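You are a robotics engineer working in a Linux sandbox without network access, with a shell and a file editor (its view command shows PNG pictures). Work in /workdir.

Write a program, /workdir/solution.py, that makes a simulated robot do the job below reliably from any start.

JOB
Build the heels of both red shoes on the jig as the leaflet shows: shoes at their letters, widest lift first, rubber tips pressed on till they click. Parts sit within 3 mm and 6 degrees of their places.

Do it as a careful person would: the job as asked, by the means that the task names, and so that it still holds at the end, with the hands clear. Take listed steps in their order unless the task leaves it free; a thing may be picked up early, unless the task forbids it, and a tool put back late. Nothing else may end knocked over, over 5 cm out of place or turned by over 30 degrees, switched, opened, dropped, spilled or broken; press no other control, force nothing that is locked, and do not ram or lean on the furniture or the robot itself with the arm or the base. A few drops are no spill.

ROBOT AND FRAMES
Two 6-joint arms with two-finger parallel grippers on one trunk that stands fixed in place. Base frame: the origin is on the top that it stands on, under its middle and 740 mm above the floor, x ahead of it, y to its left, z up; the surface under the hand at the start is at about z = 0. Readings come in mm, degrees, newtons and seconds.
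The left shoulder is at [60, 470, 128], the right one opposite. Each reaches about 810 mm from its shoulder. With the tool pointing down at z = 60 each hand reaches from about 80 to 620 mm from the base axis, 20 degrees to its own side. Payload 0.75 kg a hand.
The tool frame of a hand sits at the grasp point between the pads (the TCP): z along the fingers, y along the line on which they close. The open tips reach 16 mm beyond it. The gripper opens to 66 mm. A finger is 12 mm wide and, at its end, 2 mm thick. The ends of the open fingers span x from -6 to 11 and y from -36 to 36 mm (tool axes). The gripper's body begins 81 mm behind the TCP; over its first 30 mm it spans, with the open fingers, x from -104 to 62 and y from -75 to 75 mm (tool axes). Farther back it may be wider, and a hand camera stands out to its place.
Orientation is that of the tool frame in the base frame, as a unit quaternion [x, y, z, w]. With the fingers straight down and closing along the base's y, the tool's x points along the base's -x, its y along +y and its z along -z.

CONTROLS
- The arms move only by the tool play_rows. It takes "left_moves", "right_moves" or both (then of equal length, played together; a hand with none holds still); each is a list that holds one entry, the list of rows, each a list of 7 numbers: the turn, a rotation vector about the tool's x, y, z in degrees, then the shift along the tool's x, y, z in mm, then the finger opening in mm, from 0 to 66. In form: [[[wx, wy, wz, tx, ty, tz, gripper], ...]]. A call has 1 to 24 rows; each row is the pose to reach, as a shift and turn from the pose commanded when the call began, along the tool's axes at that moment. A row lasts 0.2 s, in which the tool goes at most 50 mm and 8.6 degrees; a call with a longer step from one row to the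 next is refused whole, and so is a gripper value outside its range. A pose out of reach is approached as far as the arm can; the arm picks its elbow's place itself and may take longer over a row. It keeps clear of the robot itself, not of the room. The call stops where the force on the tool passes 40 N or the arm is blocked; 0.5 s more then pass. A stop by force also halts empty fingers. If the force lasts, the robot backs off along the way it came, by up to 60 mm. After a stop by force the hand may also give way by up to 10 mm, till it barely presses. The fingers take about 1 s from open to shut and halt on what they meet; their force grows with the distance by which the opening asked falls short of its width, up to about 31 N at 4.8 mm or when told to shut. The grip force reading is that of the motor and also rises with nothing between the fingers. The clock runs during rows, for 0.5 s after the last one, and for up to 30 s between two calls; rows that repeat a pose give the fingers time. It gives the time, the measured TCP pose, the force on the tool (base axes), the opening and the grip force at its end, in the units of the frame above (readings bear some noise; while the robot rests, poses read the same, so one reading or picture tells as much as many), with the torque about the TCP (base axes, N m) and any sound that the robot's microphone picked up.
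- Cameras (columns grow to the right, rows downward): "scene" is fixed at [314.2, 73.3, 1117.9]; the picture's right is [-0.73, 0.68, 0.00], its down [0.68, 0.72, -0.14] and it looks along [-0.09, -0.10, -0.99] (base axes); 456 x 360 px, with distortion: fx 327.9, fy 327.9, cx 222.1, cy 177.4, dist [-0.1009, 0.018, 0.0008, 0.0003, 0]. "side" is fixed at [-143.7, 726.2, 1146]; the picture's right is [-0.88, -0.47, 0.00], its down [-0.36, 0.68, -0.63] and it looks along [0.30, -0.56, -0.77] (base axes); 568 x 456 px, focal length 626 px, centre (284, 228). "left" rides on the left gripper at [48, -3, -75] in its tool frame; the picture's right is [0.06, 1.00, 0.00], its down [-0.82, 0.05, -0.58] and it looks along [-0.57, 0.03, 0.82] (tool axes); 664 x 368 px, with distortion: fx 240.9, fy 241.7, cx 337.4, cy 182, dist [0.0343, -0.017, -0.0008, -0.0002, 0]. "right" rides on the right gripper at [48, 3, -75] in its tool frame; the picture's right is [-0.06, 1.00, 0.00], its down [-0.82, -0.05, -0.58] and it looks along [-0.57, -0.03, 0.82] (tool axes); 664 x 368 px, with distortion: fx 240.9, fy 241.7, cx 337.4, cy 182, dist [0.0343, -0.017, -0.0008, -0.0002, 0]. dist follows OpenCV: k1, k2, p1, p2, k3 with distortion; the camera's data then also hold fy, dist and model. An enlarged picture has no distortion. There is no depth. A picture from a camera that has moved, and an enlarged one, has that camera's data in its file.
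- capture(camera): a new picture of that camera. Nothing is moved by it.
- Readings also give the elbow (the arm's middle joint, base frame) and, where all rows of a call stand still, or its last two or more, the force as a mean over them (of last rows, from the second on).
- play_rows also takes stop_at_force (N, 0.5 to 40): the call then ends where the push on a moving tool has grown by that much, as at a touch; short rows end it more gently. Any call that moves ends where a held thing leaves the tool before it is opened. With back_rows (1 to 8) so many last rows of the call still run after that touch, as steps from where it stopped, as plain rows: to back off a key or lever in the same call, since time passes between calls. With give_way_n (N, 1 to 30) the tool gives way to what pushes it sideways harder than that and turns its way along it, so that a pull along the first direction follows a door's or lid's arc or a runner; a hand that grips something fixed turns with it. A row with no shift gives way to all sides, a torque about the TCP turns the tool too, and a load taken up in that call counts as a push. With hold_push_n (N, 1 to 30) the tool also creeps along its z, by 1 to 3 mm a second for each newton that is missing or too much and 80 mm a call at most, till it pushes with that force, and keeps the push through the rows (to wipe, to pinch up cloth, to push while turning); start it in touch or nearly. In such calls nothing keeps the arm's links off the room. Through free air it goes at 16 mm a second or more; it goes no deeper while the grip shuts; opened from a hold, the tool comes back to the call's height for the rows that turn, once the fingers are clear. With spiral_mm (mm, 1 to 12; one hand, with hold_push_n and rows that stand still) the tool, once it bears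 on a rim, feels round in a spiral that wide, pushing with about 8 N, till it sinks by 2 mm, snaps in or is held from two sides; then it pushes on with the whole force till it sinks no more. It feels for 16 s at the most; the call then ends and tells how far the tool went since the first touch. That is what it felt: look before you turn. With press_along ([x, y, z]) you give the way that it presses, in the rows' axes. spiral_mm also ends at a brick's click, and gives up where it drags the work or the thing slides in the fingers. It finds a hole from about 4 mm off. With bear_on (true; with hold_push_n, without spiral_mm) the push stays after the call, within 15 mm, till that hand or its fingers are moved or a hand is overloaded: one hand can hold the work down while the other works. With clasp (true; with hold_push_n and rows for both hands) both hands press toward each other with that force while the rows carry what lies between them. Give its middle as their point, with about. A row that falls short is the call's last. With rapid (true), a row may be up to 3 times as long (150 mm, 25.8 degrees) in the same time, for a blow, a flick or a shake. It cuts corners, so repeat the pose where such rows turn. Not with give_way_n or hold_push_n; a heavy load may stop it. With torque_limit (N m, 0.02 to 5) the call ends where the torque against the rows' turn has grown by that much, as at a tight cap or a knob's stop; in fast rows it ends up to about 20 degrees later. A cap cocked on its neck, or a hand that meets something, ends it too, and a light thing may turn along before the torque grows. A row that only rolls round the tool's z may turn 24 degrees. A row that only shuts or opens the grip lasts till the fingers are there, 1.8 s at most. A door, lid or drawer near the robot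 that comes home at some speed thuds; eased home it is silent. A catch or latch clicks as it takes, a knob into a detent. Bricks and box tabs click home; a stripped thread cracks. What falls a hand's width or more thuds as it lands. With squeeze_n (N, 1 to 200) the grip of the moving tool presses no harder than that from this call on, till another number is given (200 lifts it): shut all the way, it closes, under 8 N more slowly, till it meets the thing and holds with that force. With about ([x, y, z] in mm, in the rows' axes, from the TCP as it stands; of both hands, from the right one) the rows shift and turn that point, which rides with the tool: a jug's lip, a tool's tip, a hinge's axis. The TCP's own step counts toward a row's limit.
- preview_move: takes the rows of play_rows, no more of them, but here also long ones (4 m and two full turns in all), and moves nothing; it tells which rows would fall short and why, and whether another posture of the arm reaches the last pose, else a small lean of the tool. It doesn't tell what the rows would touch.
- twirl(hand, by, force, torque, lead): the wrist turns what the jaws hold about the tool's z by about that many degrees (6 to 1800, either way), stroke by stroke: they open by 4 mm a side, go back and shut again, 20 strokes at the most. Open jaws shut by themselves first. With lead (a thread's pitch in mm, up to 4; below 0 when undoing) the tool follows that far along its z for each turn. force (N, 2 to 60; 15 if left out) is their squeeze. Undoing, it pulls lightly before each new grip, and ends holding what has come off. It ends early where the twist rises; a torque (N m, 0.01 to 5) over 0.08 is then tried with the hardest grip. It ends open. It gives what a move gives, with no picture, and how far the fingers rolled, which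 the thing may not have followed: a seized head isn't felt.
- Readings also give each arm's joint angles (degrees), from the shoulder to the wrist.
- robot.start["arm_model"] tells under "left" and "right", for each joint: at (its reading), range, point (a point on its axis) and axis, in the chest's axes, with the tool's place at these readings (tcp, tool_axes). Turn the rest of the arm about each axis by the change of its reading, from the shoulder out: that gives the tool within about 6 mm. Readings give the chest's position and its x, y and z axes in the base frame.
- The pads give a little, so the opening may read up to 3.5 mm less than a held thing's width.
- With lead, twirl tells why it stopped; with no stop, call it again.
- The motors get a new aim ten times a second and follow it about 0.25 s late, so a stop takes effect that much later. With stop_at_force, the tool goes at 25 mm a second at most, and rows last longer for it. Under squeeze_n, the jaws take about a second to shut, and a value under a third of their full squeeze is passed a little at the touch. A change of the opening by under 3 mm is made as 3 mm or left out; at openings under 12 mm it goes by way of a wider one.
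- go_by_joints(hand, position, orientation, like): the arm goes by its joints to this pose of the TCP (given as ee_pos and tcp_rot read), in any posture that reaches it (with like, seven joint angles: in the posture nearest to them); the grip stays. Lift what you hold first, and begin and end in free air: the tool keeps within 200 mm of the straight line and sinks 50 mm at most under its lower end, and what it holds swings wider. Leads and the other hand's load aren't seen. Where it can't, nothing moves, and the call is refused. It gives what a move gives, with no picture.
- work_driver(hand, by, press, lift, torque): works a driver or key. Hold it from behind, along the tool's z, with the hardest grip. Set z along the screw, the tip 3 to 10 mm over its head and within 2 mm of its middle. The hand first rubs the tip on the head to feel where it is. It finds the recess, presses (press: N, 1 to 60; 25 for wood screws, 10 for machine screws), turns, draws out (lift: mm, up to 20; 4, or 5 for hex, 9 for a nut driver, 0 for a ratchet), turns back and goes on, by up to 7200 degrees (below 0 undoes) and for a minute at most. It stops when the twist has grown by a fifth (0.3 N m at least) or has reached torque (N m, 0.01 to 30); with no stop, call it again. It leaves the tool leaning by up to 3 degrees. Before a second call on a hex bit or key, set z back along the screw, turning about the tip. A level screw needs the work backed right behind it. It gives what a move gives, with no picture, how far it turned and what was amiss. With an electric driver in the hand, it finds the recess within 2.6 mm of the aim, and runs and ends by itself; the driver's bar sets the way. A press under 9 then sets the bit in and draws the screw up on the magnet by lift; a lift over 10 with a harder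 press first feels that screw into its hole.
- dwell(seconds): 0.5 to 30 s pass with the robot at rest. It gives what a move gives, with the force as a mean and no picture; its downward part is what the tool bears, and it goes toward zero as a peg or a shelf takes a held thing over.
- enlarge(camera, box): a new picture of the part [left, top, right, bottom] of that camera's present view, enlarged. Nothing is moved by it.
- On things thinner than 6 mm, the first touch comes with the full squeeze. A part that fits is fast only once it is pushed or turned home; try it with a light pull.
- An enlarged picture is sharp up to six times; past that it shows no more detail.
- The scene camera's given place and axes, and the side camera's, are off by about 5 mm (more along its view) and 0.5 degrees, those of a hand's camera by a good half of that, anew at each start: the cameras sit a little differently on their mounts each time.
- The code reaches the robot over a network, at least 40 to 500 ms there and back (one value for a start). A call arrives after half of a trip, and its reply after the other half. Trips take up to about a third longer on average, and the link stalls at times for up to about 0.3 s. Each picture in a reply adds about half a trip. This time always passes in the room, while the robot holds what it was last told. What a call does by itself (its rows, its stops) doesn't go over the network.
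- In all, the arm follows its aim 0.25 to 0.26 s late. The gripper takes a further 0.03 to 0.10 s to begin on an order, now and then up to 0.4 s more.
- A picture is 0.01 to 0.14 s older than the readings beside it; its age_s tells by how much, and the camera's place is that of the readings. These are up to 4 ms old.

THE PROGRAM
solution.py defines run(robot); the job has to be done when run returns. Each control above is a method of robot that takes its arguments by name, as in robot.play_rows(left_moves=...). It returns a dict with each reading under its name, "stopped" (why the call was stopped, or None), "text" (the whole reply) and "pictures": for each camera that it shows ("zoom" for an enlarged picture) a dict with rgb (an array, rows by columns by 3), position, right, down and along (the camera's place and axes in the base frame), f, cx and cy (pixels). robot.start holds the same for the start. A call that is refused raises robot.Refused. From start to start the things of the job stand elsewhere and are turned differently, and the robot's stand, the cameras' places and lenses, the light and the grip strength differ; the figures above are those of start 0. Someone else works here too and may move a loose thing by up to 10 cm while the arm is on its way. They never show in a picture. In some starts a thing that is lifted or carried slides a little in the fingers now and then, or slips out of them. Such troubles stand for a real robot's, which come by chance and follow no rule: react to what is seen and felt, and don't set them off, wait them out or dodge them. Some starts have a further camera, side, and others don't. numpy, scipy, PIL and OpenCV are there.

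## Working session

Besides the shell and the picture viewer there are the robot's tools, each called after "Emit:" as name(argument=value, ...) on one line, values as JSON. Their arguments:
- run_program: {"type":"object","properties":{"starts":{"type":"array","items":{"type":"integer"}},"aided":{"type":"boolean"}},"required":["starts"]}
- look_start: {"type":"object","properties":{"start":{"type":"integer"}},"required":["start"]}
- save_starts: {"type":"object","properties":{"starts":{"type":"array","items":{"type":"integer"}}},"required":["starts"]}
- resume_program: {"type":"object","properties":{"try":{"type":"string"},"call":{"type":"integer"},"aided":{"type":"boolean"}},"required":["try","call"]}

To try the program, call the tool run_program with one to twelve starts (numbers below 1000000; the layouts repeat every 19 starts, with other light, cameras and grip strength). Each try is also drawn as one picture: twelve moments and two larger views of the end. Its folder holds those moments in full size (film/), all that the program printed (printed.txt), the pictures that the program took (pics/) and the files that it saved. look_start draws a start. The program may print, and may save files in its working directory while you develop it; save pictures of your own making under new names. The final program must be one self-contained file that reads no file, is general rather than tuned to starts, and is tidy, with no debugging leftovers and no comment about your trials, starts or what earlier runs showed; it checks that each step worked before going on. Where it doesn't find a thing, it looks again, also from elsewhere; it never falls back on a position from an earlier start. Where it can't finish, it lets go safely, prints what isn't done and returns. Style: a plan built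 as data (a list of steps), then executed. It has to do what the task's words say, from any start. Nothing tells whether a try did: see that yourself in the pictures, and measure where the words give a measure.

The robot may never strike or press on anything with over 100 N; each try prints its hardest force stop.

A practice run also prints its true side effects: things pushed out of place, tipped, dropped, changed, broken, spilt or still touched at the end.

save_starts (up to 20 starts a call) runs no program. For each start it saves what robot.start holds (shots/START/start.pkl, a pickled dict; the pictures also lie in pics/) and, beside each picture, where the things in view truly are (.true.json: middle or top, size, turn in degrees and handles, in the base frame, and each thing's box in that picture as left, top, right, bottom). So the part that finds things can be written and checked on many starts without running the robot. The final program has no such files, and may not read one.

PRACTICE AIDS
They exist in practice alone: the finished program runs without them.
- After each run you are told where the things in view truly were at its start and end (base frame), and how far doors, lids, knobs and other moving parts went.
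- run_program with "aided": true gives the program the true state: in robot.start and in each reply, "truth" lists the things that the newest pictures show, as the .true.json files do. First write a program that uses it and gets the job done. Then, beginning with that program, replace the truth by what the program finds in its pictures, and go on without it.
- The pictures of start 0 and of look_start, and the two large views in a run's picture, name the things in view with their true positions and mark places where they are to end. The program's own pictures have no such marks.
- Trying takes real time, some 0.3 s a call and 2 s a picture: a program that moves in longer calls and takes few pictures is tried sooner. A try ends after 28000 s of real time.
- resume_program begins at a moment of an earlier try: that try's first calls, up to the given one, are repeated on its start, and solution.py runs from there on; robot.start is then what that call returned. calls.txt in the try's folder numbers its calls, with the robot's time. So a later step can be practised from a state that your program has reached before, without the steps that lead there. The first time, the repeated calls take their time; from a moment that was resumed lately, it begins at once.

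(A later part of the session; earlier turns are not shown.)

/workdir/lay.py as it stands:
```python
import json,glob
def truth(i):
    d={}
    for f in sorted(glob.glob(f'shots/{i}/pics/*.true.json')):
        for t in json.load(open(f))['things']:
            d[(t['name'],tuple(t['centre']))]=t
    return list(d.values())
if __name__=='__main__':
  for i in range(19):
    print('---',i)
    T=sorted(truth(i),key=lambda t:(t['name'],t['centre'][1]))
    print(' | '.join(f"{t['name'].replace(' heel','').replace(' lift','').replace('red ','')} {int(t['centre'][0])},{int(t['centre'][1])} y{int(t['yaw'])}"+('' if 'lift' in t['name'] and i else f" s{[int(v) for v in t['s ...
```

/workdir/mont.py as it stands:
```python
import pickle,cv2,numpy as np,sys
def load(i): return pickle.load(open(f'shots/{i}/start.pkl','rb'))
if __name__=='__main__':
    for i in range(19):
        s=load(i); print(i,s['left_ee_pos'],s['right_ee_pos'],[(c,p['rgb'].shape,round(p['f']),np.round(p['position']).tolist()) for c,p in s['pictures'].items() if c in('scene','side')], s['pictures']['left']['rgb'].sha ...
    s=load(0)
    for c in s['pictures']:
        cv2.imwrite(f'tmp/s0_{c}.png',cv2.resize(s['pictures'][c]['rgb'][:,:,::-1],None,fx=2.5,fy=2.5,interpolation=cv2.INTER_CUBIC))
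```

View /workdir/tmp/a.png

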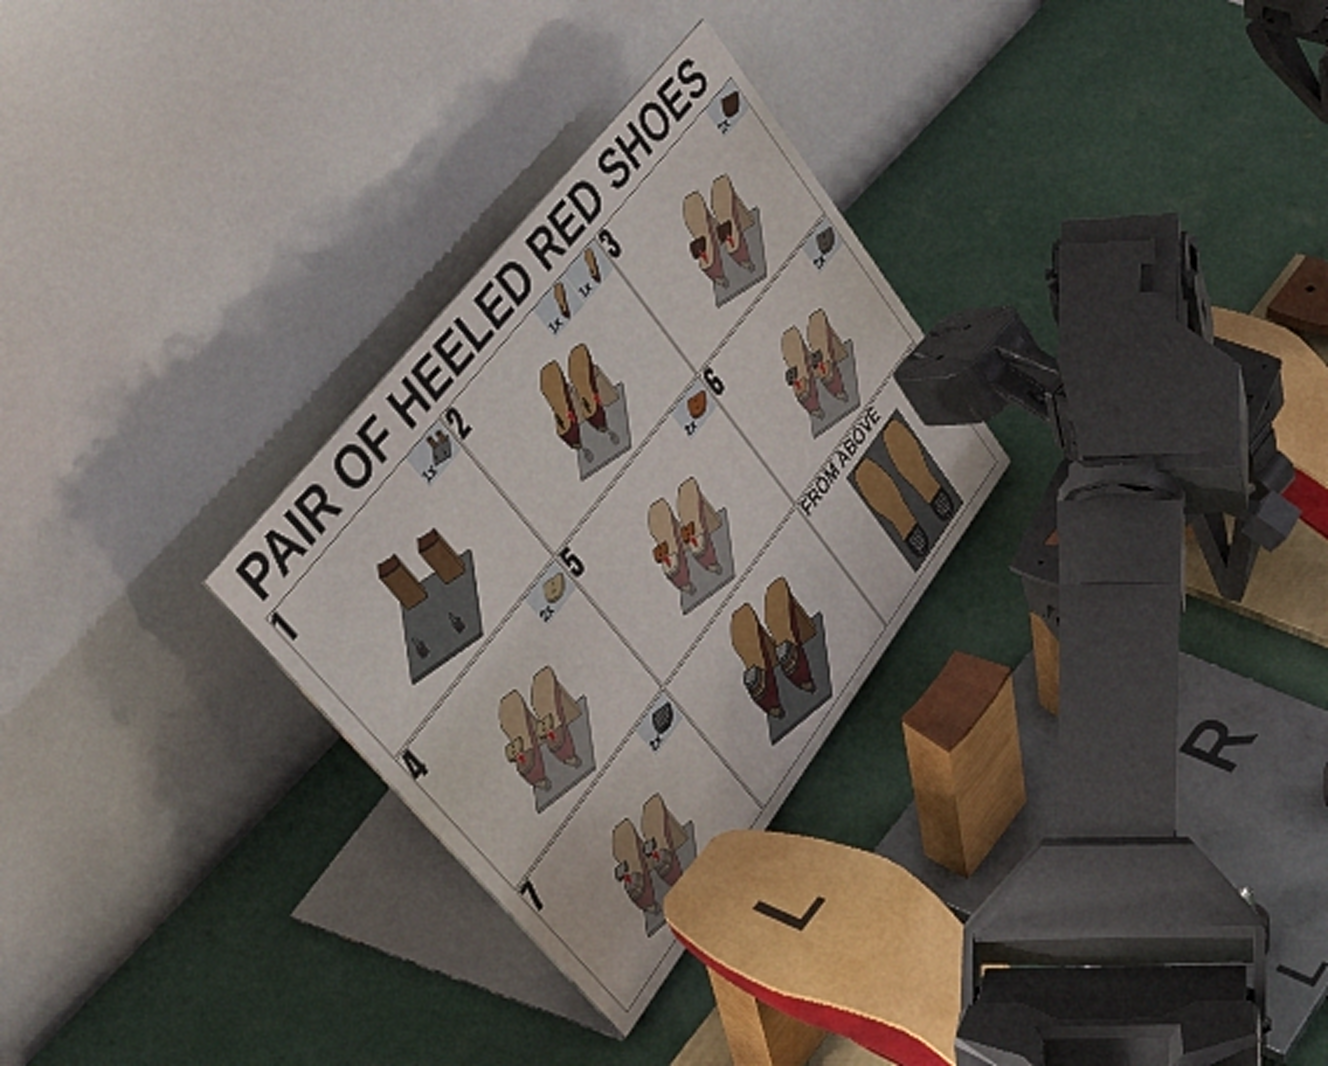

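View /workdir/tmp/b.png

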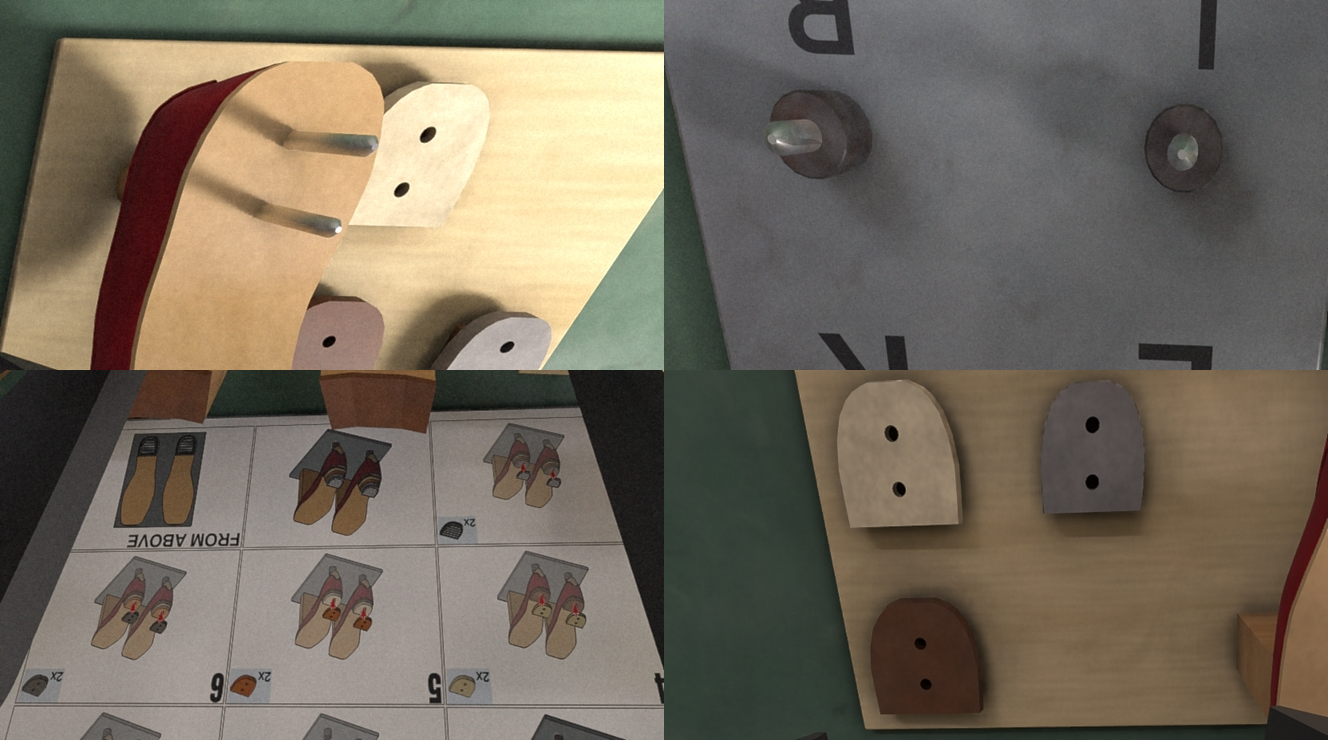

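```bash
cd /workdir
cat > dev.py <<'E'
import numpy as np, cv2, pickle, time
from scipy.spatial.transform import Rotation as Rot
DOWN=Rot.from_quat([0,1,0,0])
def ori(yaw=0,pitch=0,roll=0):
    "pitch>0: fingers point ahead"
    return Rot.from_euler('z',yaw,degrees=True)*Rot.from_euler('x',roll,degrees=True)*Rot.from_euler('y',-pitch,degrees=True)*DOWN
class Dev:
    def __init__(s,robot):
        s.r=robot; s.last=robot.start; s.log=[]; s.cmd={}; s.grip={'left':66,'right':66}
        for h in ('left','right'): s.cmd[h]=s.pose(h)
    def pose(s,h): return np.array(s.last[h+'_ee_pos']),Rot.from_quat(s.last[h+'_tcp_rot'])
    def rec(s,kind,r,**kw):
        d={k:v for k,v in r.items() if k not in('pictures','text')}; d.update(kw); d['kind']=kind
        d['cmd']={h:(p.copy(),R.as_quat()) for h,(p,R) in s.cmd.items()}
        s.log.append(d)
    def joints(s,h,p,R,**kw):
        r=s.r.go_by_joints(hand=h,position=list(map(float,p)),orientation=R.as_quat().tolist(),**kw); s.last=r; s.cmd[h]=(np.array(p,float),R); s.rec('joints',r,hand=h); return r
    def path(s,h,poses,grip=None,**kw):
        if grip is not None: s.grip[h]=grip
        p0,R0=s.cmd[h]
        rows=[[*(R0.inv()*R).as_rotvec(degrees=True),*R0.inv().apply(np.array(p)-p0),s.grip[h]] for p,R in poses]
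        r=s.r.play_rows(**{h+'_moves':[np.array(rows,float).tolist()]},**kw); s.last=r
        s.cmd[h]=(np.array(poses[-1][0],float),poses[-1][1]) if not r['stopped'] else s.pose(h)
        s.rec('rows',r,hand=h)
        if r['stopped']: print('stopped',r['stopped'])
        return r
    def go(s,h,p,R=None,step=35,grip=None,hold=0,**kw):
        p0,R0=s.cmd[h]; R=R or R0; p=np.array(p,float)
        w=(R0.inv()*R).as_rotvec(); n=int(max(1,np.ceil(np.linalg.norm(p-p0)/step),np.ceil(np.degrees(np.linalg.norm(w))/8)))
        poses=[(p0+(p-p0)*k/n,R0*Rot.from_rotvec(w*k/n)) for k in range(1,n+1)]+[(p,R)]*hold
        for i in range(0,len(poses),24):
            r=s.path(h,poses[i:i+24],grip,**kw)
            if r['stopped']: break
        return r
    def err(s,h):
        p,R=s.pose(h); return np.round(p-s.cmd[h][0],1),np.round((R*s.cmd[h][1].inv()).as_rotvec(degrees=True),2)
    def dwell(s,t):
        r=s.r.dwell(seconds=t); s.last=r; s.rec('dwell',r); return r
    def pic(s,cam,box=None,tag=''):
        r=s.r.capture(camera=cam) if box is None else s.r.enlarge(camera=cam,box=list(map(int,box)))
        p=list(r['pictures'].values())[0]
        s.rec('pic',s.last,cam=cam,pic=p,tag=tag,box=box); s.log[-1]['truth']=r.get('truth'); return p
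    def save(s): pickle.dump(dict(start=s.r.start,log=s.log),open('log.pkl','wb'))
def proj(c,P):
    d=np.array(P,float)-c['position']; z=d@c['along']
    return np.stack([c['cx']+c['f']*(d@c['right'])/z,c['cy']+c.get('fy',c['f'])*(d@c['down'])/z],-1)
E
cat > solution.py <<'E'
import sys; sys.path.insert(0,'/workdir')
from dev import *
def run(robot):
    d=Dev(robot); h='left'
    t=time.time()
    d.joints(h,[300,300,260],ori()); print(d.err(h),d.last['clock'],d.last['text']); 
    d.dwell(1); print(d.err(h))
    d.dwell(3); print(d.err(h))
    for p,o in [((260,300,260),(0,0)),((260,300,200),(0,0)),((260,320,140),(0,0)),((330,330,110),(0,0)),((300,340,200),(0,-25)),((380,320,200),(0,-35)),((330,320,200),(-90,0)),
                ((340,330,120),(-90,20)),((340,320,90),(-90,45)),((270,300,90),(-90,45)),((400,300,90),(-90,45)),((300,300,220),(0,0)),((340,175,260),(0,-35)),((270,175,200),(0,0)),((260,175,170),(0,0)),((180,175,160),(0,20)),((170,175,90),(0,40)),((170,175,200),(0,0)),
                ((220,20,200),(0,0)),((300,20,200),(0,-10)),((240,20,150),(0,0)),((250,40,100),(0,0)),((190,20,80),(0,35)),((240,20,200),(0,0)),((360,60,190),(0,0)),((330,60,200),(-90,10)),((300,200,260),(0,0))]:
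        d.go(h,p,ori(*o)); print(p,o,*d.err(h),d.last[h+'_contact_force'],d.last[h+'_joint angles']); d.pic(h)
    print(time.time()-t)
    d.go(h,[260,60,180],ori())
    for ax in range(3):
        for st in [1]*6+[-1]*10+[1]*4:
            p=d.cmd[h][0].copy(); p[ax]+=st; d.go(h,p); print(ax,p,d.pose(h)[0],*d.err(h),d.last[h+'_contact_force'])
    print(time.time()-t)
    d.save()
E
```

```text
(no output)
```

Emit:
run_program(starts=[0], aided=true)

```text
start 0: the program ran to its end; ended at 104 s after 118 calls; force stops 0; side effects: none; picture: runs/004_start0/film.png
truly, at the start (base frame, mm): heeling jig middle [330.0, -25.0, 59.0], turned -90.0 degrees; left red shoe middle [342.0, 175.0, 73.0], turned 0.0 degrees; brown heel lift middle [339.0, 275.0, 20.0], turned 1.0 degrees; cream heel lift middle [254.0, 274.0, 20.0], turned 1.0 degrees; orange heel lift middle [424.0, 275.0, 20.0], turned 1.0 degrees; grey heel lift middle [339.0, 357.0, 20.0], turned 1.0 degrees; right red shoe middle [346.0, -217.0, 73.0], turned 1.0 degrees; brown heel lift middle [432.0, -397.0, 20.0], turned 1.0 degrees; cream heel lift middle [347.0, -398.0, 20.0], turned 1.0 degrees; orange heel lift middle [261.0, -317.0, 20.0], turned 1.0 degrees; grey heel lift middle [346.0, -316.0, 20.0], turned 1.0 degrees; rubber heel tip middle [424.0, 357.0, 20.0], turned 1.0 degrees; rubber heel tip middle [262.0, -399.0, 20.0], turned 1.0 degrees; right heel parts board middle [347.0, -304.0, 51.0], turned -89.0 degrees; left heel parts board middle [341.0, 263.0, 51.0], turned -89.0 degrees; leaflet middle [611.0, 11.0, 133.0], turned -85.0 degrees
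truly, at the end (base frame, mm): heeling jig middle [330.0, -25.0, 59.0], turned -90.0 degrees; left red shoe middle [342.0, 175.0, 73.0], turned 0.0 degrees; brown heel lift middle [339.0, 275.0, 20.0], turned 1.0 degrees; cream heel lift middle [254.0, 274.0, 20.0], turned 1.0 degrees; orange heel lift middle [424.0, 275.0, 20.0], turned 1.0 degrees; grey heel lift middle [339.0, 357.0, 20.0], turned 1.0 degrees; right red shoe middle [346.0, -217.0, 73.0], turned 1.0 degrees; brown heel lift middle [432.0, -397.0, 20.0], turned 1.0 degrees; cream heel lift middle [347.0, -398.0, 20.0], turned 1.0 degrees; orange heel lift middle [261.0, -317.0, 20.0], turned 1.0 degrees; grey heel lift middle [346.0, -316.0, 20.0], turned 1.0 degrees; rubber heel tip middle [424.0, 357.0, 20.0], turned 1.0 degrees; rubber heel tip middle [262.0, -399.0, 20.0], turned 1.0 degrees; right heel parts board middle [347.0, -304.0, 51.0], turned -89.0 degrees; left heel parts board middle [341.0, 263.0, 51.0], turned -89.0 degrees; leaflet middle [611.0, 11.0, 133.0], turned -85.0 degrees
 66.3 165.5] [  0.7   9.3 -14.5] [ 1.15 -1.15  0.11] [-2.6, 7.2, -2.0]
1 [260.  56. 180.] [261.1  65.6 166.2] [  1.1   9.6 -13.8] [ 1.26 -1.03  0.11] [-2.0, 6.8, -2.0]
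1 [260.  57. 180.] [260.8  65.3 166.3] [  0.8   8.3 -13.7] [ 1.15 -1.15  0.  ] [-1.1, 1.3, -0.4]
1 [260.  58. 180.] [260.8  65.3 166.3] [  0.8   7.3 -13.7] [ 1.15 -1.15  0.  ] [-1.6, 2.3, -0.6]
1 [260.  59. 180.] [260.7  64.9 166.4] [  0.7   5.9 -13.6] [ 1.15 -1.15  0.  ] [1.0, -2.4, 1.8]
1 [260.  60. 180.] [260.7  64.9 166. ] [  0.7   4.9 -14. ] [ 1.15 -1.15  0.  ] [3.2, -5.3, 1.8]
2 [260.  60. 181.] [260.4  65.5 165. ] [  0.4   5.5 -16. ] [ 1.26 -1.03  0.  ] [2.7, -5.4, 1.1]
2 [260.  60. 182.] [260.4  65.6 165. ] [  0.4   5.6 -17. ] [ 1.26 -1.03  0.  ] [2.4, -4.1, 0.2]
2 [260.  60. 183.] [260.2  66.2 164.9] [  0.2   6.2 -18.1] [ 1.49 -0.92  0.  ] [1.3, -2.0, 0.3]
2 [260.  60. 184.] [259.7  67.  165. ] [ -0.3   7.  -19. ] [ 1.6  -0.92  0.  ] [0.9, -0.7, -1.0]
2 [260.  60. 185.] [259.4  67.5 165. ] [ -0.6   7.5 -20. ] [ 1.83 -0.8   0.  ] [-0.1, 0.7, -1.8]
2 [260.  60. 186.] [259.2  68.  165.2] [ -0.8   8.  -20.8] [ 2.06 -0.69  0.  ] [0.0, 1.3, -2.8]
2 [260.  60. 185.] [259.4  68.1 165.4] [ -0.6   8.1 -19.6] [ 2.06 -0.69  0.  ] [0.5, -0.3, -0.9]
2 [260.  60. 184.] [259.6  67.6 165.6] [ -0.4   7.6 -18.4] [ 1.83 -0.8   0.  ] [0.2, -1.4, -1.1]
2 [260.  60. 183.] [259.9  67.3 165.9] [ -0.1   7.3 -17.1] [ 1.72 -0.8   0.  ] [0.1, -0.7, -0.4]
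2 [260.  60. 182.] [259.9  66.5 166. ] [ -0.1   6.5 -16. ] [ 1.49 -0.92  0.  ] [1.7, -2.9, 0.0]
2 [260.  60. 181.] [260.1  66.2 166.1] [  0.1   6.2 -14.9] [ 1.37 -1.03  0.  ] [0.0, -1.0, 0.4]
2 [260.  60. 180.] [260.5  65.6 165.8] [  0.5   5.6 -14.2] [ 1.26 -1.15  0.  ] [1.3, -3.9, 0.7]
2 [260.  60. 179.] [260.5  65.6 164.6] [  0.5   5.6 -14.4] [ 1.26 -1.15  0.  ] [1.7, -5.0, 2.2]
2 [260.  60. 178.] [260.4  65.5 163.8] [  0.4   5.5 -14.2] [ 1.15 -1.15  0.  ] [2.6, -4.6, 2.6]
2 [260.  60. 177.] [260.5  65.4 163.7] [  0.5   5.4 -13.3] [ 1.15 -1.15  0.  ] [2.0, -4.9, 2.0]
2 [260.  60. 176.] [260.6  65.5 162.7] [  0.6   5.5 -13.3] [ 1.15 -1.15  0.  ] [1.7, -5.5, 1.1]
2 [260.  60. 177.] [260.6  65.7 162.6] [  0.6   5.7 -14.4] [ 1.15 -1.15  0.  ] [0.7, -1.4, 0.9]
2 [260.  60. 178.] [260.1  66.3 162.5] [  0.1   6.3 -15.5] [ 1.26 -1.03  0.  ] [-0.1, 0.2, -0.7]
2 [260.  60. 179.] [259.9  66.8 162.5] [ -0.1   6.8 -16.5] [ 1.37 -1.03  0.  ] [0.1, -0.3, -0.3]
2 [260.  60. 180.] [259.9  67.3 162.7] [ -0.1   7.3 -17.3] [ 1.6  -0.92  0.  ] [-1.2, 2.3, -1.5]
68.16814422607422
```

```bash
cd /workdir; ls runs/004_start0; sed -n '1p;20,95p' runs/004_start0/printed.txt | cut -c1-200; cat > view.py <<'E'
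import pickle,cv2,numpy as np,sys,glob
def getlog(run): return pickle.load(open(glob.glob(f'/workdir/runs/{run}*/**/log.pkl',recursive=True)[0],'rb'))
def sheet(ims,out,cols=3,w=664,labels=None):
    h=max(int(round(i.shape[0]*w/i.shape[1])) for i in ims); T=[]
    for k,i in enumerate(ims):
        t=np.zeros((h,w,3),np.uint8); r=cv2.resize(i,(w,int(round(i.shape[0]*w/i.shape[1]))),interpolation=cv2.INTER_AREA if w<i.shape[1] else cv2.INTER_CUBIC); t[:r.shape[0]]=r
        cv2.putText(t,str(k if labels is None else labels[k]),(4,h-8),0,0.6,(255,255,0),2); T.append(t)
    while len(T)%cols: T.append(np.zeros_like(T[0]))
    cv2.imwrite(out,np.vstack([np.hstack(T[k:k+cols]) for k in range(0,len(T),cols)])[:,:,::-1])
E
python3 -c "
from view import *
L=[e for e in getlog('004')['log'] if e['kind']=='pic']
sheet([e['pic']['rgb'] for e in L[:15]],'tmp/a.png',w=560); sheet([e['pic']['rgb'] for e in L[15:]],'tmp/b.png',w=560,labels=range(15,40))
"
```

```text
calls.txt
film
film.png
log.pkl
pics
printed.txt
solution.py
(array([ 0.9, -2.7, -5.3]), array([0.69, 1.03, 0.  ])) 1.9 clock: 1.9
(array([ 0.6, -2.5, -5.7]), array([0.8 , 1.15, 0.  ]))
(array([ 0.4, -2.2, -5.6]), array([0.8 , 1.15, 0.  ]))
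(260, 300, 260) (0, 0) [ 2.5 -1.4 -4.1] [ 0.57  0.69 -0.23] [4.8, -2.1, 2.0] [40.2, -17.0, 0.0, 102.5, 0.0, 95.4, 40.0]
(260, 300, 200) (0, 0) [-0.3  0.1 -1.9] [0.57 0.69 0.  ] [2.6, -1.0, 2.4] [40.4, -17.4, 0.0, 113.9, 0.0, 84.4, 40.3]
(260, 320, 140) (0, 0) [-2.7 -1.7 -1.1] [0.46 0.57 0.  ] [1.3, -2.3, 0.7] [37.5, -17.5, 0.0, 125.6, 0.0, 72.7, 37.5]
(330, 330, 110) (0, 0) [-7.2  2.2 -5.8] [0.69 1.26 0.11] [-3.8, 2.9, -0.3] [27.7, -5.4, 0.0, 120.8, 0.0, 66.2, 27.7]
(300, 340, 200) (0, -25) [-2.1  0.4 -6.1] [ 0.81  0.54 -0.06] [-5.1, 1.9, -2.3] [22.2, -0.9, 0.0, 101.4, 8.9, 103.4, 22.5]
(380, 320, 200) (0, -35) [-1.3 -0.9 -4.7] [ 0.59  0.89 -0.43] [-5.4, 2.3, -1.7] [19.3, 21.1, 0.0, 74.5, 12.1, 118.4, 21.6]
(330, 320, 200) (-90, 0) [ 1.7  1.5 -6.5] [0.73 1.22 0.81] [4.9, -1.3, 1.5] [28.7, -8.0, 0.0, 105.6, -0.1, 83.8, -60.5]
(340, 330, 120) (-90, 20) [-0.2  1.8 -1. ] [ 0.62  0.13 -0.19] [1.0, -0.5, 2.2] [14.4, -8.0, 0.0, 122.8, 21.3, 62.1, -85.4]
(340, 320, 90) (-90, 45) [-1.2  0.6 -1.4] [ 0.9   0.28 -0.38] [1.2, -0.5, 2.2] [2.1, -1.0, 0.0, 132.1, 52.7, 61.0, -120.1]
(270, 300, 90) (-90, 45) [ 0.7  1.7 -3.3] [ 0.28  0.45 -0.19] [4.4, 0.7, -0.8] [7.5, -12.1, 0.0, 145.3, 56.4, 56.8, -119.4]
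(400, 300, 90) (-90, 45) [-8.2 -0.4 -6.5] [ 0.18  0.85 -0.27] [-4.2, -0.3, -0.9] [5.1, 8.6, 0.0, 120.7, 53.6, 60.8, -116.7]
(300, 300, 220) (0, 0) [-1.7  2.  -6.4] [ 0.34  0.8  -0.11] [-4.2, 4.5, -3.5] [35.1, -12.1, 0.0, 106.0, 0.2, 87.0, 34.9]
(340, 175, 260) (0, -35) [ -1.3   9.4 -10.9] [ 0.72 -0.92  0.37] [-7.2, 5.3, -4.2] [36.3, 26.7, 0.0, 54.7, 23.6, 125.1, 45.9]
(270, 175, 200) (0, 0) [  0.7   4.  -12.8] [ 0.8  -0.34  0.  ] [3.6, -4.6, 1.3] [54.5, 0.8, 0.0, 96.9, -0.7, 82.8, 54.6]
(260, 175, 170) (0, 0) [  1.1   6.2 -11.4] [ 0.92 -0.8   0.  ] [3.7, -5.0, 0.8] [55.8, 0.4, 0.0, 103.0, -1.1, 77.0, 56.0]
(180, 175, 160) (0, 20) [  0.6   5.2 -11.6] [ 0.79 -0.73  0.14] [0.5, -5.6, 1.4] [80.4, -8.6, 0.0, 117.8, -22.1, 69.6, 87.9]
(170, 175, 90) (0, 40) [ 2.6  5.7 -7.7] [ 0.35 -0.75  0.37] [-0.5, -0.6, 1.8] [93.5, 0.6, 0.0, 129.7, -46.9, 63.1, 120.9]
(170, 175, 200) (0, 0) [ -1.7   9.6 -17.1] [ 1.37 -1.6   0.  ] [-1.9, 3.3, -2.9] [70.5, -8.9, 0.0, 108.7, -1.9, 81.1, 70.8]
(220, 20, 200) (0, 0) [  0.6   8.8 -16.7] [ 1.49 -1.15 -0.11] [-2.2, 7.3, -2.7] [70.6, 23.3, 0.0, 66.2, -1.5, 91.6, 70.5]
(300, 20, 200) (0, -10) [ -2.5   8.6 -14. ] [ 1.4  -1.05  0.22] [-5.8, 8.7, -4.1] [59.0, 36.0, 0.0, 44.9, 7.2, 104.8, 60.8]
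(240, 20, 150) (0, 0) [  0.6   4.7 -21. ] [ 1.72 -0.57 -0.34] [3.4, -8.2, 2.0] [68.4, 26.7, 0.0, 71.0, -1.1, 83.7, 68.1]
(250, 40, 100) (0, 0) [ -0.9   5.  -18.7] [ 1.72 -0.57  0.11] [1.7, -7.0, -0.5] [66.5, 25.8, 0.0, 82.0, -1.2, 73.6, 67.0]
(190, 20, 80) (0, 35) [  1.9   4.6 -10.1] [ 0.25 -0.89 -0.04] [0.4, -1.3, 0.8] [88.1, 25.4, 0.0, 92.9, -39.7, 66.7, 105.9]
(240, 20, 200) (0, 0) [ -1.    7.4 -15.4] [ 1.26 -1.6   0.23] [-3.1, 7.7, -2.3] [68.8, 24.7, 0.0, 63.6, -1.9, 92.3, 68.9]
(360, 60, 190) (0, 0) [ -1.2   8.3 -12.7] [ 1.15 -1.03  0.23] [-5.1, 8.2, -3.7] [54.0, 30.3, 0.0, 55.9, -1.5, 94.2, 54.1]
(330, 60, 200) (-90, 10) [ -0.5   4.2 -18.5] [ 1.72 -0.63  0.22] [3.1, -7.8, 1.9] [54.7, 20.8, 0.0, 70.7, 4.3, 81.3, -35.6]
(300, 200, 260) (0, 0) [ -1.5   1.3 -11.5] [ 0.8  -1.03 -0.92] [2.9, -4.5, 3.3] [49.1, 0.0, 0.0, 86.2, -1.2, 93.7, 48.1]
44.424726247787476
0 [261.  60. 180.] [258.1  71.  165.4] [ -2.9  11.  -14.6] [ 1.26 -1.03 -0.11] [-4.4, 6.5, -3.2]
0 [262.  60. 180.] [258.8  69.7 165.8] [ -3.2   9.7 -14.2] [ 1.15 -1.03 -0.11] [-2.4, 7.2, -2.1]
0 [263.  60. 180.] [259.5  67.9 166. ] [ -3.5   7.9 -14. ] [ 1.15 -1.03 -0.11] [-3.9, 7.0, -2.4]
0 [264.  60. 180.] [259.9  67.7 166.3] [ -4.1   7.7 -13.7] [ 1.15 -1.03 -0.11] [-3.1, 7.0, -2.2]
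0 [265.  60. 180.] [261.2  68.4 166.5] [ -3.8   8.4 -13.5] [ 1.15 -1.03  0.11] [-4.3, 6.7, -2.0]
0 [266.  60. 180.] [262.2  67.8 165.6] [ -3.8   7.8 -14.4] [ 1.15 -1.03  0.11] [-3.6, 6.9, -2.5]
0 [265.  60. 180.] [262.3  67.7 165.7] [ -2.7   7.7 -14.3] [ 1.15 -1.03  0.11] [-3.0, 5.3, -1.4]
0 [264.  60. 180.] [262.4  67.6 165.7] [ -1.6   7.6 -14.3] [ 1.15 -1.03  0.11] [-0.9, 1.9, -1.2]
0 [263.  60. 180.] [262.4  67.6 165.7] [ -0.6   7.6 -14.3] [ 1.15 -1.03  0.11] [0.2, 0.3, 0.5]
0 [262.  60. 180.] [262.3  67.7 165.7] [  0.3   7.7 -14.3] [ 1.15 -1.03  0.11] [-0.5, 3.6, -2.0]
0 [261.  60. 180.] [262.3  67.6 165.8] [  1.3   7.6 -14.2] [ 1.15 -1.03  0.11] [0.0, -0.1, 0.1]
0 [260.  60. 180.] [260.8  66.7 166. ] [  0.8   6.7 -14. ] [ 1.15 -1.03  0.  ] [0.4, -1.1, 0.1]
0 [259.  60. 180.] [260.7  66.7 166. ] [  1.7   6.7 -14. ] [ 1.15 -1.03  0.  ] [1.0, -1.0, 0.6]
0 [258.  60. 180.] [260.4  66.1 165.5] [  2.4   6.1 -14.5] [ 1.15 -1.15  0.  ] [1.8, -3.3, 1.1]
0 [257.  60. 180.] [259.3  65.6 165.5] [  2.3   5.6 -14.5] [ 1.03 -1.15  0.11] [1.7, -4.1, 1.8]
0 [256.  60. 180.] [258.4  65.9 164.5] [  2.4   5.9 -15.5] [ 1.26 -1.03  0.  ] [3.4, -5.2, 2.0]
0 [257.  60. 180.] [258.3  65.8 164.4] [  1.3   5.8 -15.6] [ 1.26 -1.03  0.  ] [3.1, -5.4, 2.0]
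0 [258.  60. 180.] [258.3  65.7 164.4] [  0.3   5.7 -15.6] [ 1.26 -1.03  0.  ] [2.4, -3.3, 1.1]
0 [259.  60. 180.] [258.2  65.9 164.4] [ -0.8   5.9 -15.6] [ 1.26 -1.03  0.  ] [0.2, -1.2, -0.9]
0 [260.  60. 180.] [258.1  66.2 164.5] [ -1.9   6.2 -15.5] [ 1.26 -1.03  0.  ] [-1.4, 2.7, -1.5]
1 [260.  61. 180.] [258.1  66.2 164.5] [ -1.9   5.2 -15.5] [ 1.26 -1.03  0.  ] [0.4, -1.2, -0.8]
1 [260.  62. 180.] [258.2  66.3 164.5] [ -1.8   4.3 -15.5] [ 1.26 -1.03  0.11] [-0.6, -2.5, 0.1]
1 [260.  63. 180.] [258.7  66.5 164.5] [ -1.3   3.5 -15.5] [ 1.26 -1.03  0.11] [1.8, -5.0, 1.3]
1 [260.  64. 180.] [258.7  67.5 163.1] [ -1.3   3.5 -16.9] [ 1.38 -0.92  0.11] [3.6, -7.1, 1.6]
1 [260.  65. 180.] [259.1  68.1 162.4] [ -0.9   3.1 -17.6] [ 1.49 -0.92  0.11] [3.4, -8.6, 2.1]
1 [260.  66. 180.] [259.2  69.5 162.4] [ -0.8   3.5 -17.6] [ 1.6  -0.92  0.11] [3.9, -6.5, 1.2]
1 [260.  65. 180.] [259.   70.1 162.2] [ -1.    5.1 -17.8] [ 1.6  -0.92  0.11] [2.0, -5.2, 0.2]
1 [260.  64. 180.] [259.   70.2 162.3] [ -1.    6.2 -17.7] [ 1.6  -0.92  0.11] [0.7, -1.7, -1.0]
1 [260.  63. 180.] [259.   70.3 162.4] [ -1.    7.3 -17.6] [ 1.6  -0.92  0.11] [-1.1, 2.4, -2.7]
1 [260.  62. 180.] [259.   70.2 162.6] [ -1.    8.2 -17.4] [ 1.6  -0.92  0.11] [-1.4, 2.0, -1.7]
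1 [260.  61. 180.] [259.1  69.9 163.2] [ -0.9   8.9 -16.8] [ 1.49 -0.92  0.11] [-2.1, 4.4, -2.2]
1 [260.  60. 180.] [259.7  69.  165. ] [ -0.3   9.  -15. ] [ 1.26 -1.03  0.11] [-2.9, 5.8, -2.3]
1 [260.  59. 180.] [259.7  68.9 165.1] [ -0.3   9.9 -14.9] [ 1.26 -1.03  0.11] [-3.0, 5.1, -1.9]
1 [260.  58. 180.] [260.5  67.5 165.4] [  0.5   9.5 -14.6] [ 1.15 -1.15  0.11] [-2.5, 6.8, -2.2]
1 [260.  57. 180.] [260.7  66.3 165.5] [  0.7   9.3 -14.5] [ 1.15 -1.15  0.11] [-2.6, 7.2, -2.0]
1 [260.  56. 180.] [261.1  65.6 166.2] [  1.1   9.6 -13.8] [ 1.26 -1.03  0.11] [-2.0, 6.8, -2.0]
1 [260.  57. 180.] [260.8  65.3 166.3] [  0.8   8.3 -13.7] [ 1.15 -1.15  0.  ] [-1.1, 1.3, -0.4]
1 [260.  58. 180.] [260.8  65.3 166.3] [  0.8   7.3 -13.7] [ 1.15 -1.15  0.  ] [-1.6, 2.3, -0.6]
1 [260.  59. 180.] [260.7  64.9 166.4] [  0.7   5.9 -13.6] [ 1.15 -1.15  0.  ] [1.0, -2.4, 1.8]
1 [260.  60. 180.] [260.7  64.9 166. ] [  0.7   4.9 -14. ] [ 1.15 -1.15  0.  ] [3.2, -5.3, 1.8]
2 [260.  60. 181.] [260.4  65.5 165. ] [  0.4   5.5 -16. ] [ 1.26 -1.03  0.  ] [2.7, -5.4, 1.1]
2 [260.  60. 182.] [260.4  65.6 165. ] [  0.4   5.6 -17. ] [ 1.26 -1.03  0.  ] [2.4, -4.1, 0.2]
2 [260.  60. 183.] [260.2  66.2 164.9] [  0.2   6.2 -18.1] [ 1.49 -0.92  0.  ] [1.3, -2.0, 0.3]
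2 [260.  60. 184.] [259.7  67.  165. ] [ -0.3   7.  -19. ] [ 1.6  -0.92  0.  ] [0.9, -0.7, -1.0]
2 [260.  60. 185.] [259.4  67.5 165. ] [ -0.6   7.5 -20. ] [ 1.83 -0.8   0.  ] [-0.1, 0.7, -1.8]
2 [260.  60. 186.] [259.2  68.  165.2] [ -0.8   8.  -20.8] [ 2.06 -0.69  0.  ] [0.0, 1.3, -2.8]
```

View /workdir/tmp/a.png

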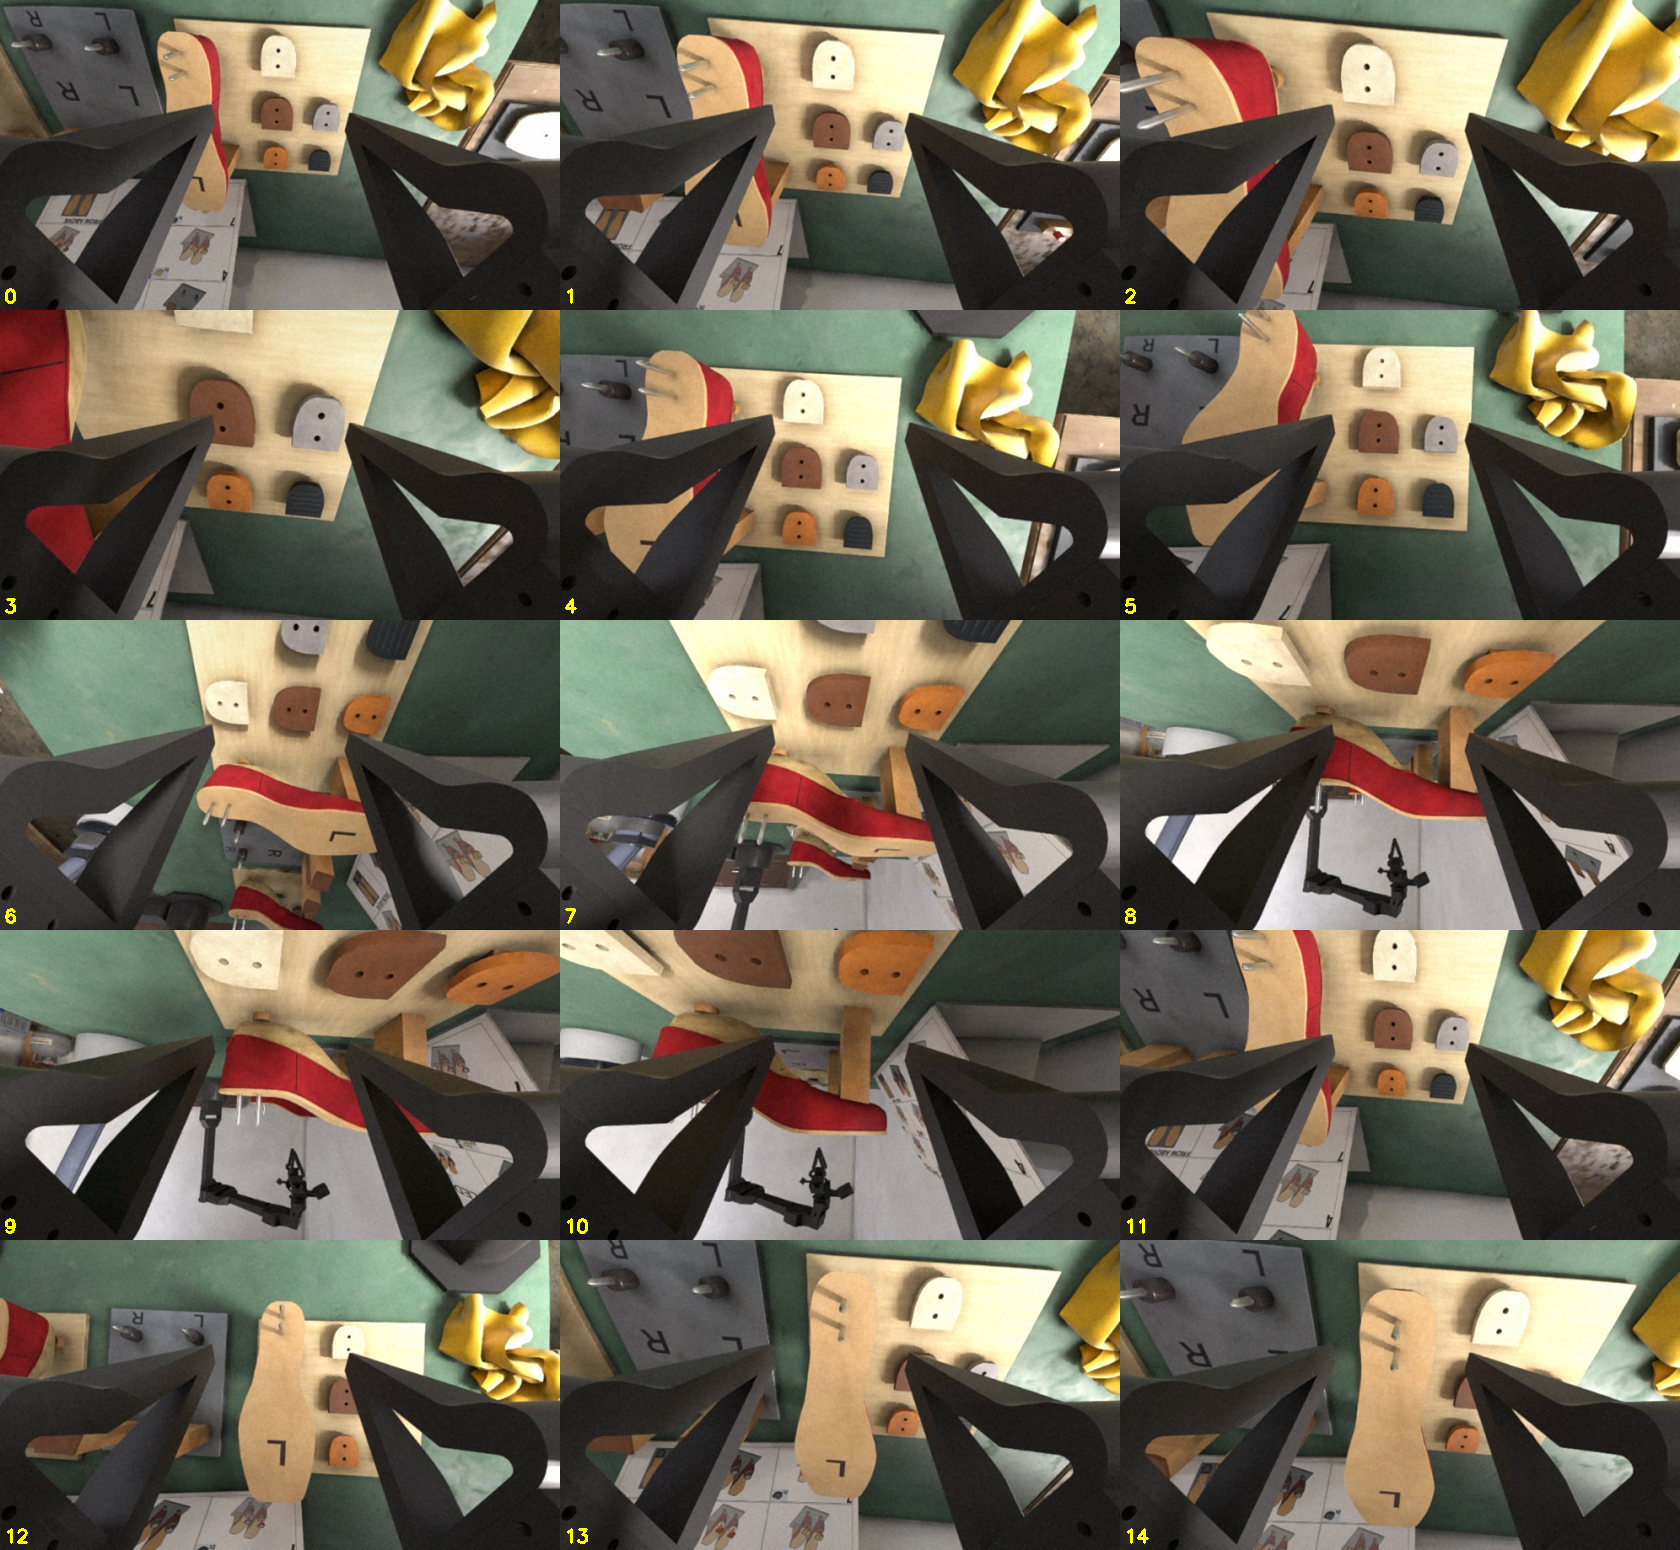

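View /workdir/tmp/b.png

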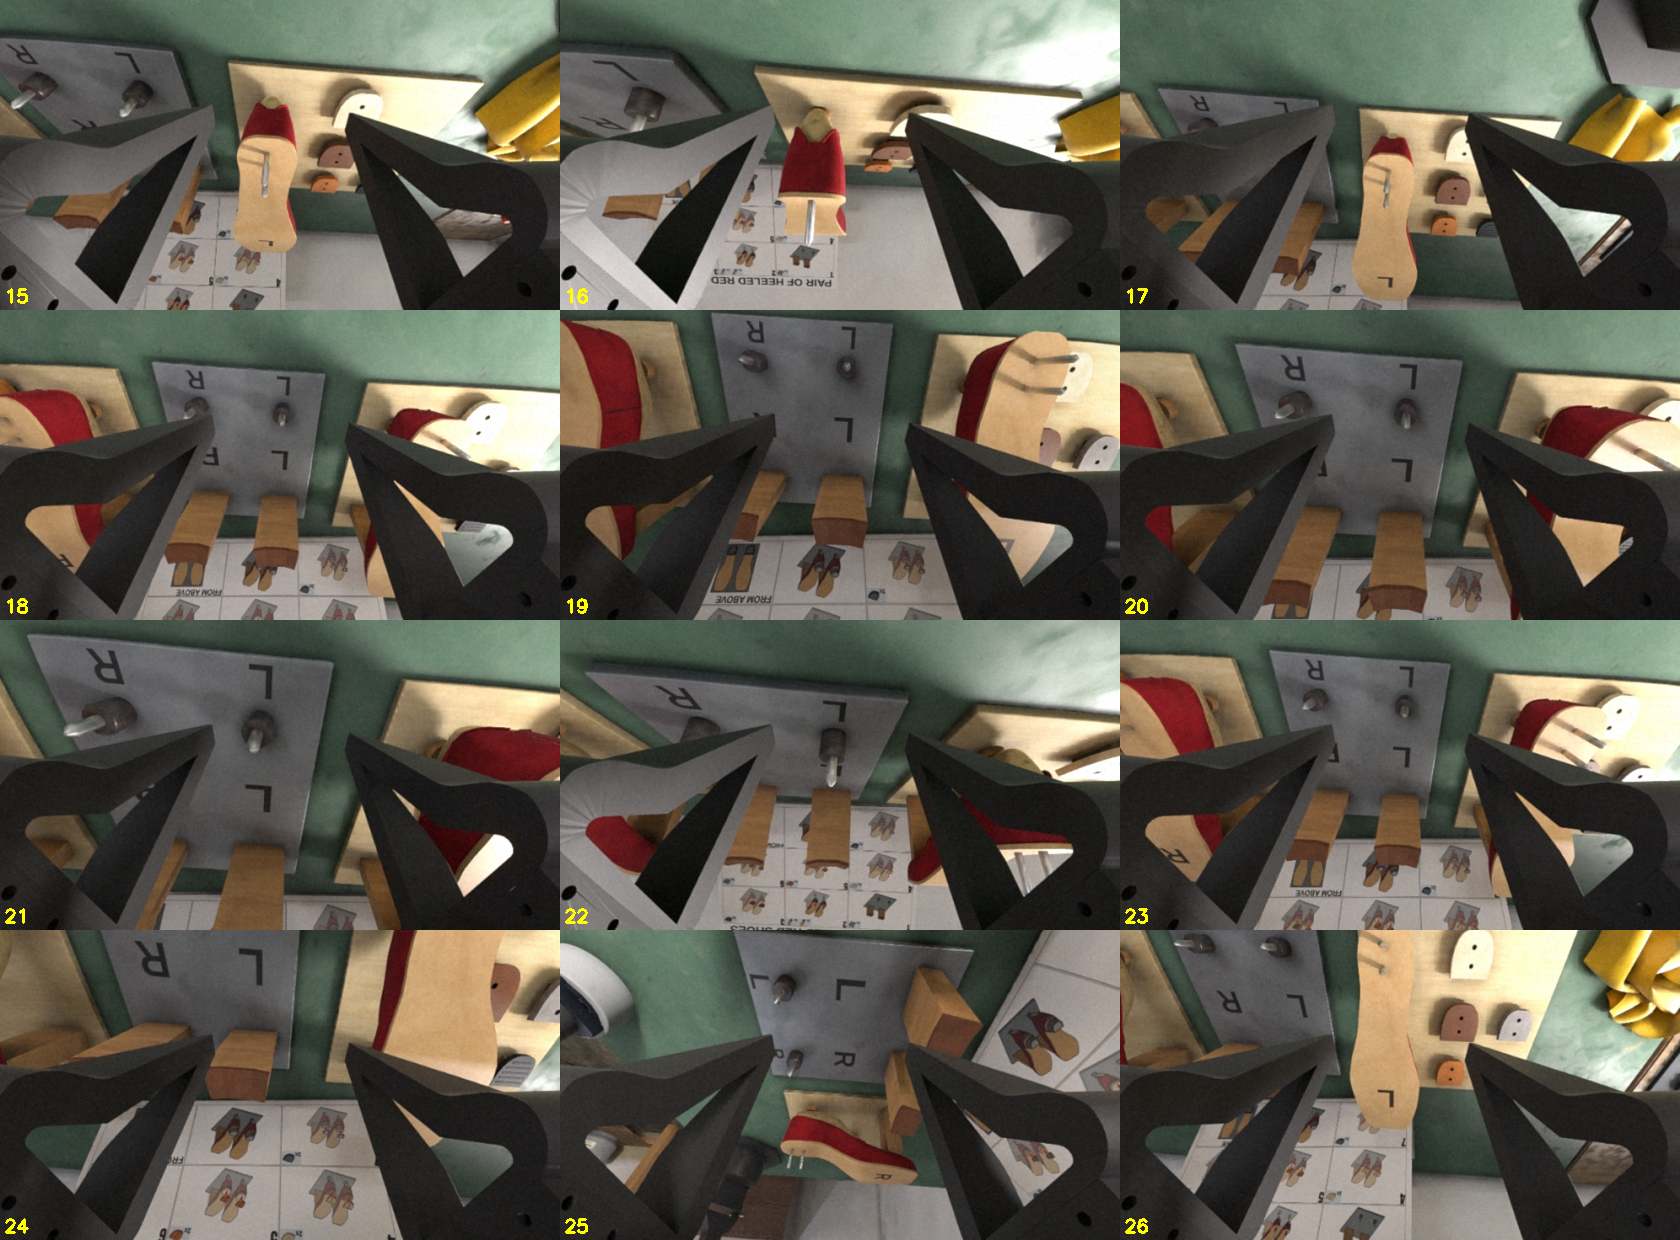

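```bash
cd /workdir; python3 - <<'E'
from lay import *
import numpy as np,collections
D=collections.defaultdict(list)
for i in range(19):
    T=truth(i)
    for side in ('left','right'):
        B=[t for t in T if t['name']==side+' heel parts board']
        if not B: continue
        B=B[0]; 
        P={t['name']:t for t in T if 'yaw' in t and ('lift' in t['name'] or 'tip' in t['name'] or side+' red' in t['name']) and np.hypot(*(np.array(t['centre'])-B['centre'])[:2])<160 and t['tilt']==0}
        a=np.radians(B['yaw']+90); R=np.array([[np.cos(a),np.sin(a)],[-np.sin(a),np.cos(a)]])
        for n,t in P.items(): D[side,n].append(R@(np.array(t['centre'])-B['centre'])[:2])
for k,v in D.items(): print(k,np.round(np.mean(v,0),1),np.round(np.std(v,0),1),len(v))
E
cat > geo.py <<'E'
import numpy as np, cv2
from scipy.spatial.transform import Rotation as Rot
def camRT(p): return np.stack([p['right'],p['down'],p['along']],1),np.array(p['position'],float)
def pix(p,X):
    x=X[...,0]/X[...,2]; y=X[...,1]/X[...,2]
    if 'dist' in p:
        k1,k2,p1,p2,k3=p['dist']; r=np.minimum(x*x+y*y,3.2); g=1+r*(k1+r*(k2+r*k3))
        x,y=x*g+2*p1*x*y+p2*(r+2*x*x),y*g+p1*(r+2*y*y)+2*p2*x*y
    return np.stack([p['cx']+p['f']*x,p['cy']+p.get('fy',p['f'])*y],-1)-0.5
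def proj(p,P,RT=None):
    R,T=RT or camRT(p); return pix(p,(np.array(P,float)-T)@R)
def rays(p,uv):
    uv=np.array(uv,float).reshape(-1,1,2)+0.5
    K=np.array([[p['f'],0,p['cx']],[0,p.get('fy',p['f']),p['cy']],[0,0,1]])
    n=cv2.undistortPoints(uv,K,np.array(p.get('dist',np.zeros(5)),float)).reshape(-1,2)
    return np.c_[n,np.ones(len(n))]
def onplane(p,uv,z,RT=None):
    R,T=RT or camRT(p); d=rays(p,uv)@R.T; return T+d*((z-T[2])/d[:,2])[:,None]
def ortho(p,z,x0,x1,y0,y1,s=2,RT=None):
    X,Y=np.meshgrid(np.arange(x0,x1,1/s),np.arange(y0,y1,1/s),indexing='ij')
    uv=proj(p,np.stack([X,Y,X*0+z],-1),RT).astype(np.float32)
    return cv2.remap(p['rgb'],uv[...,0],uv[...,1],cv2.INTER_CUBIC)
E
python3 - <<'E'
from view import *; from geo import *
L=[e for e in getlog('004')['log'] if e['kind']=='pic']
out=[]
for k in (0,1,5,12,18,19):
    p=L[k]['pic']; im=cv2.resize(p['rgb'],None,fx=1.25,fy=1.25)
    P=[[339,275,23],[254,274,23],[424,275,23],[339,357,23],[424,357,23]]+[[330+a,-25+b,8] for a in(-120,120) for b in (-100,100)]+[[341+a,263+b,8] for a in(-125,125) for b in (-135,135)]
    for u in proj(p,P): cv2.circle(im,tuple(np.int32((u+.5)*1.25)),4,(255,0,255),1)
    out.append(im)
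sheet(out,'tmp/a.png',cols=2,w=830)
E
```

```text
('left', 'left red shoe') [ -0.1 -87.3] [0.6 0.4] 17
('left', 'brown heel lift') [-1.9 12. ] [0.3 0.2] 18
('left', 'cream heel lift') [-86.8  12.1] [0.4 0.6] 18
('left', 'orange heel lift') [83.2 12. ] [0.4 0.8] 18
('left', 'grey heel lift') [-1.5 94.1] [0.6 0.2] 18
('left', 'rubber heel tip') [83.6 94. ] [0.6 0.8] 18
('right', 'right red shoe') [ 0.  87.4] [0.6 0.5] 16
('right', 'brown heel lift') [ 83.  -94.1] [0.5 0.5] 19
('right', 'cream heel lift') [ -1.9 -94.1] [0.6 0.1] 19
('right', 'orange heel lift') [-86.7 -11.8] [0.4 0.5] 19
('right', 'grey heel lift') [ -1.5 -12. ] [0.4 0.1] 19
('right', 'rubber heel tip') [-86.5 -93.8] [0.5 0.4] 19
```

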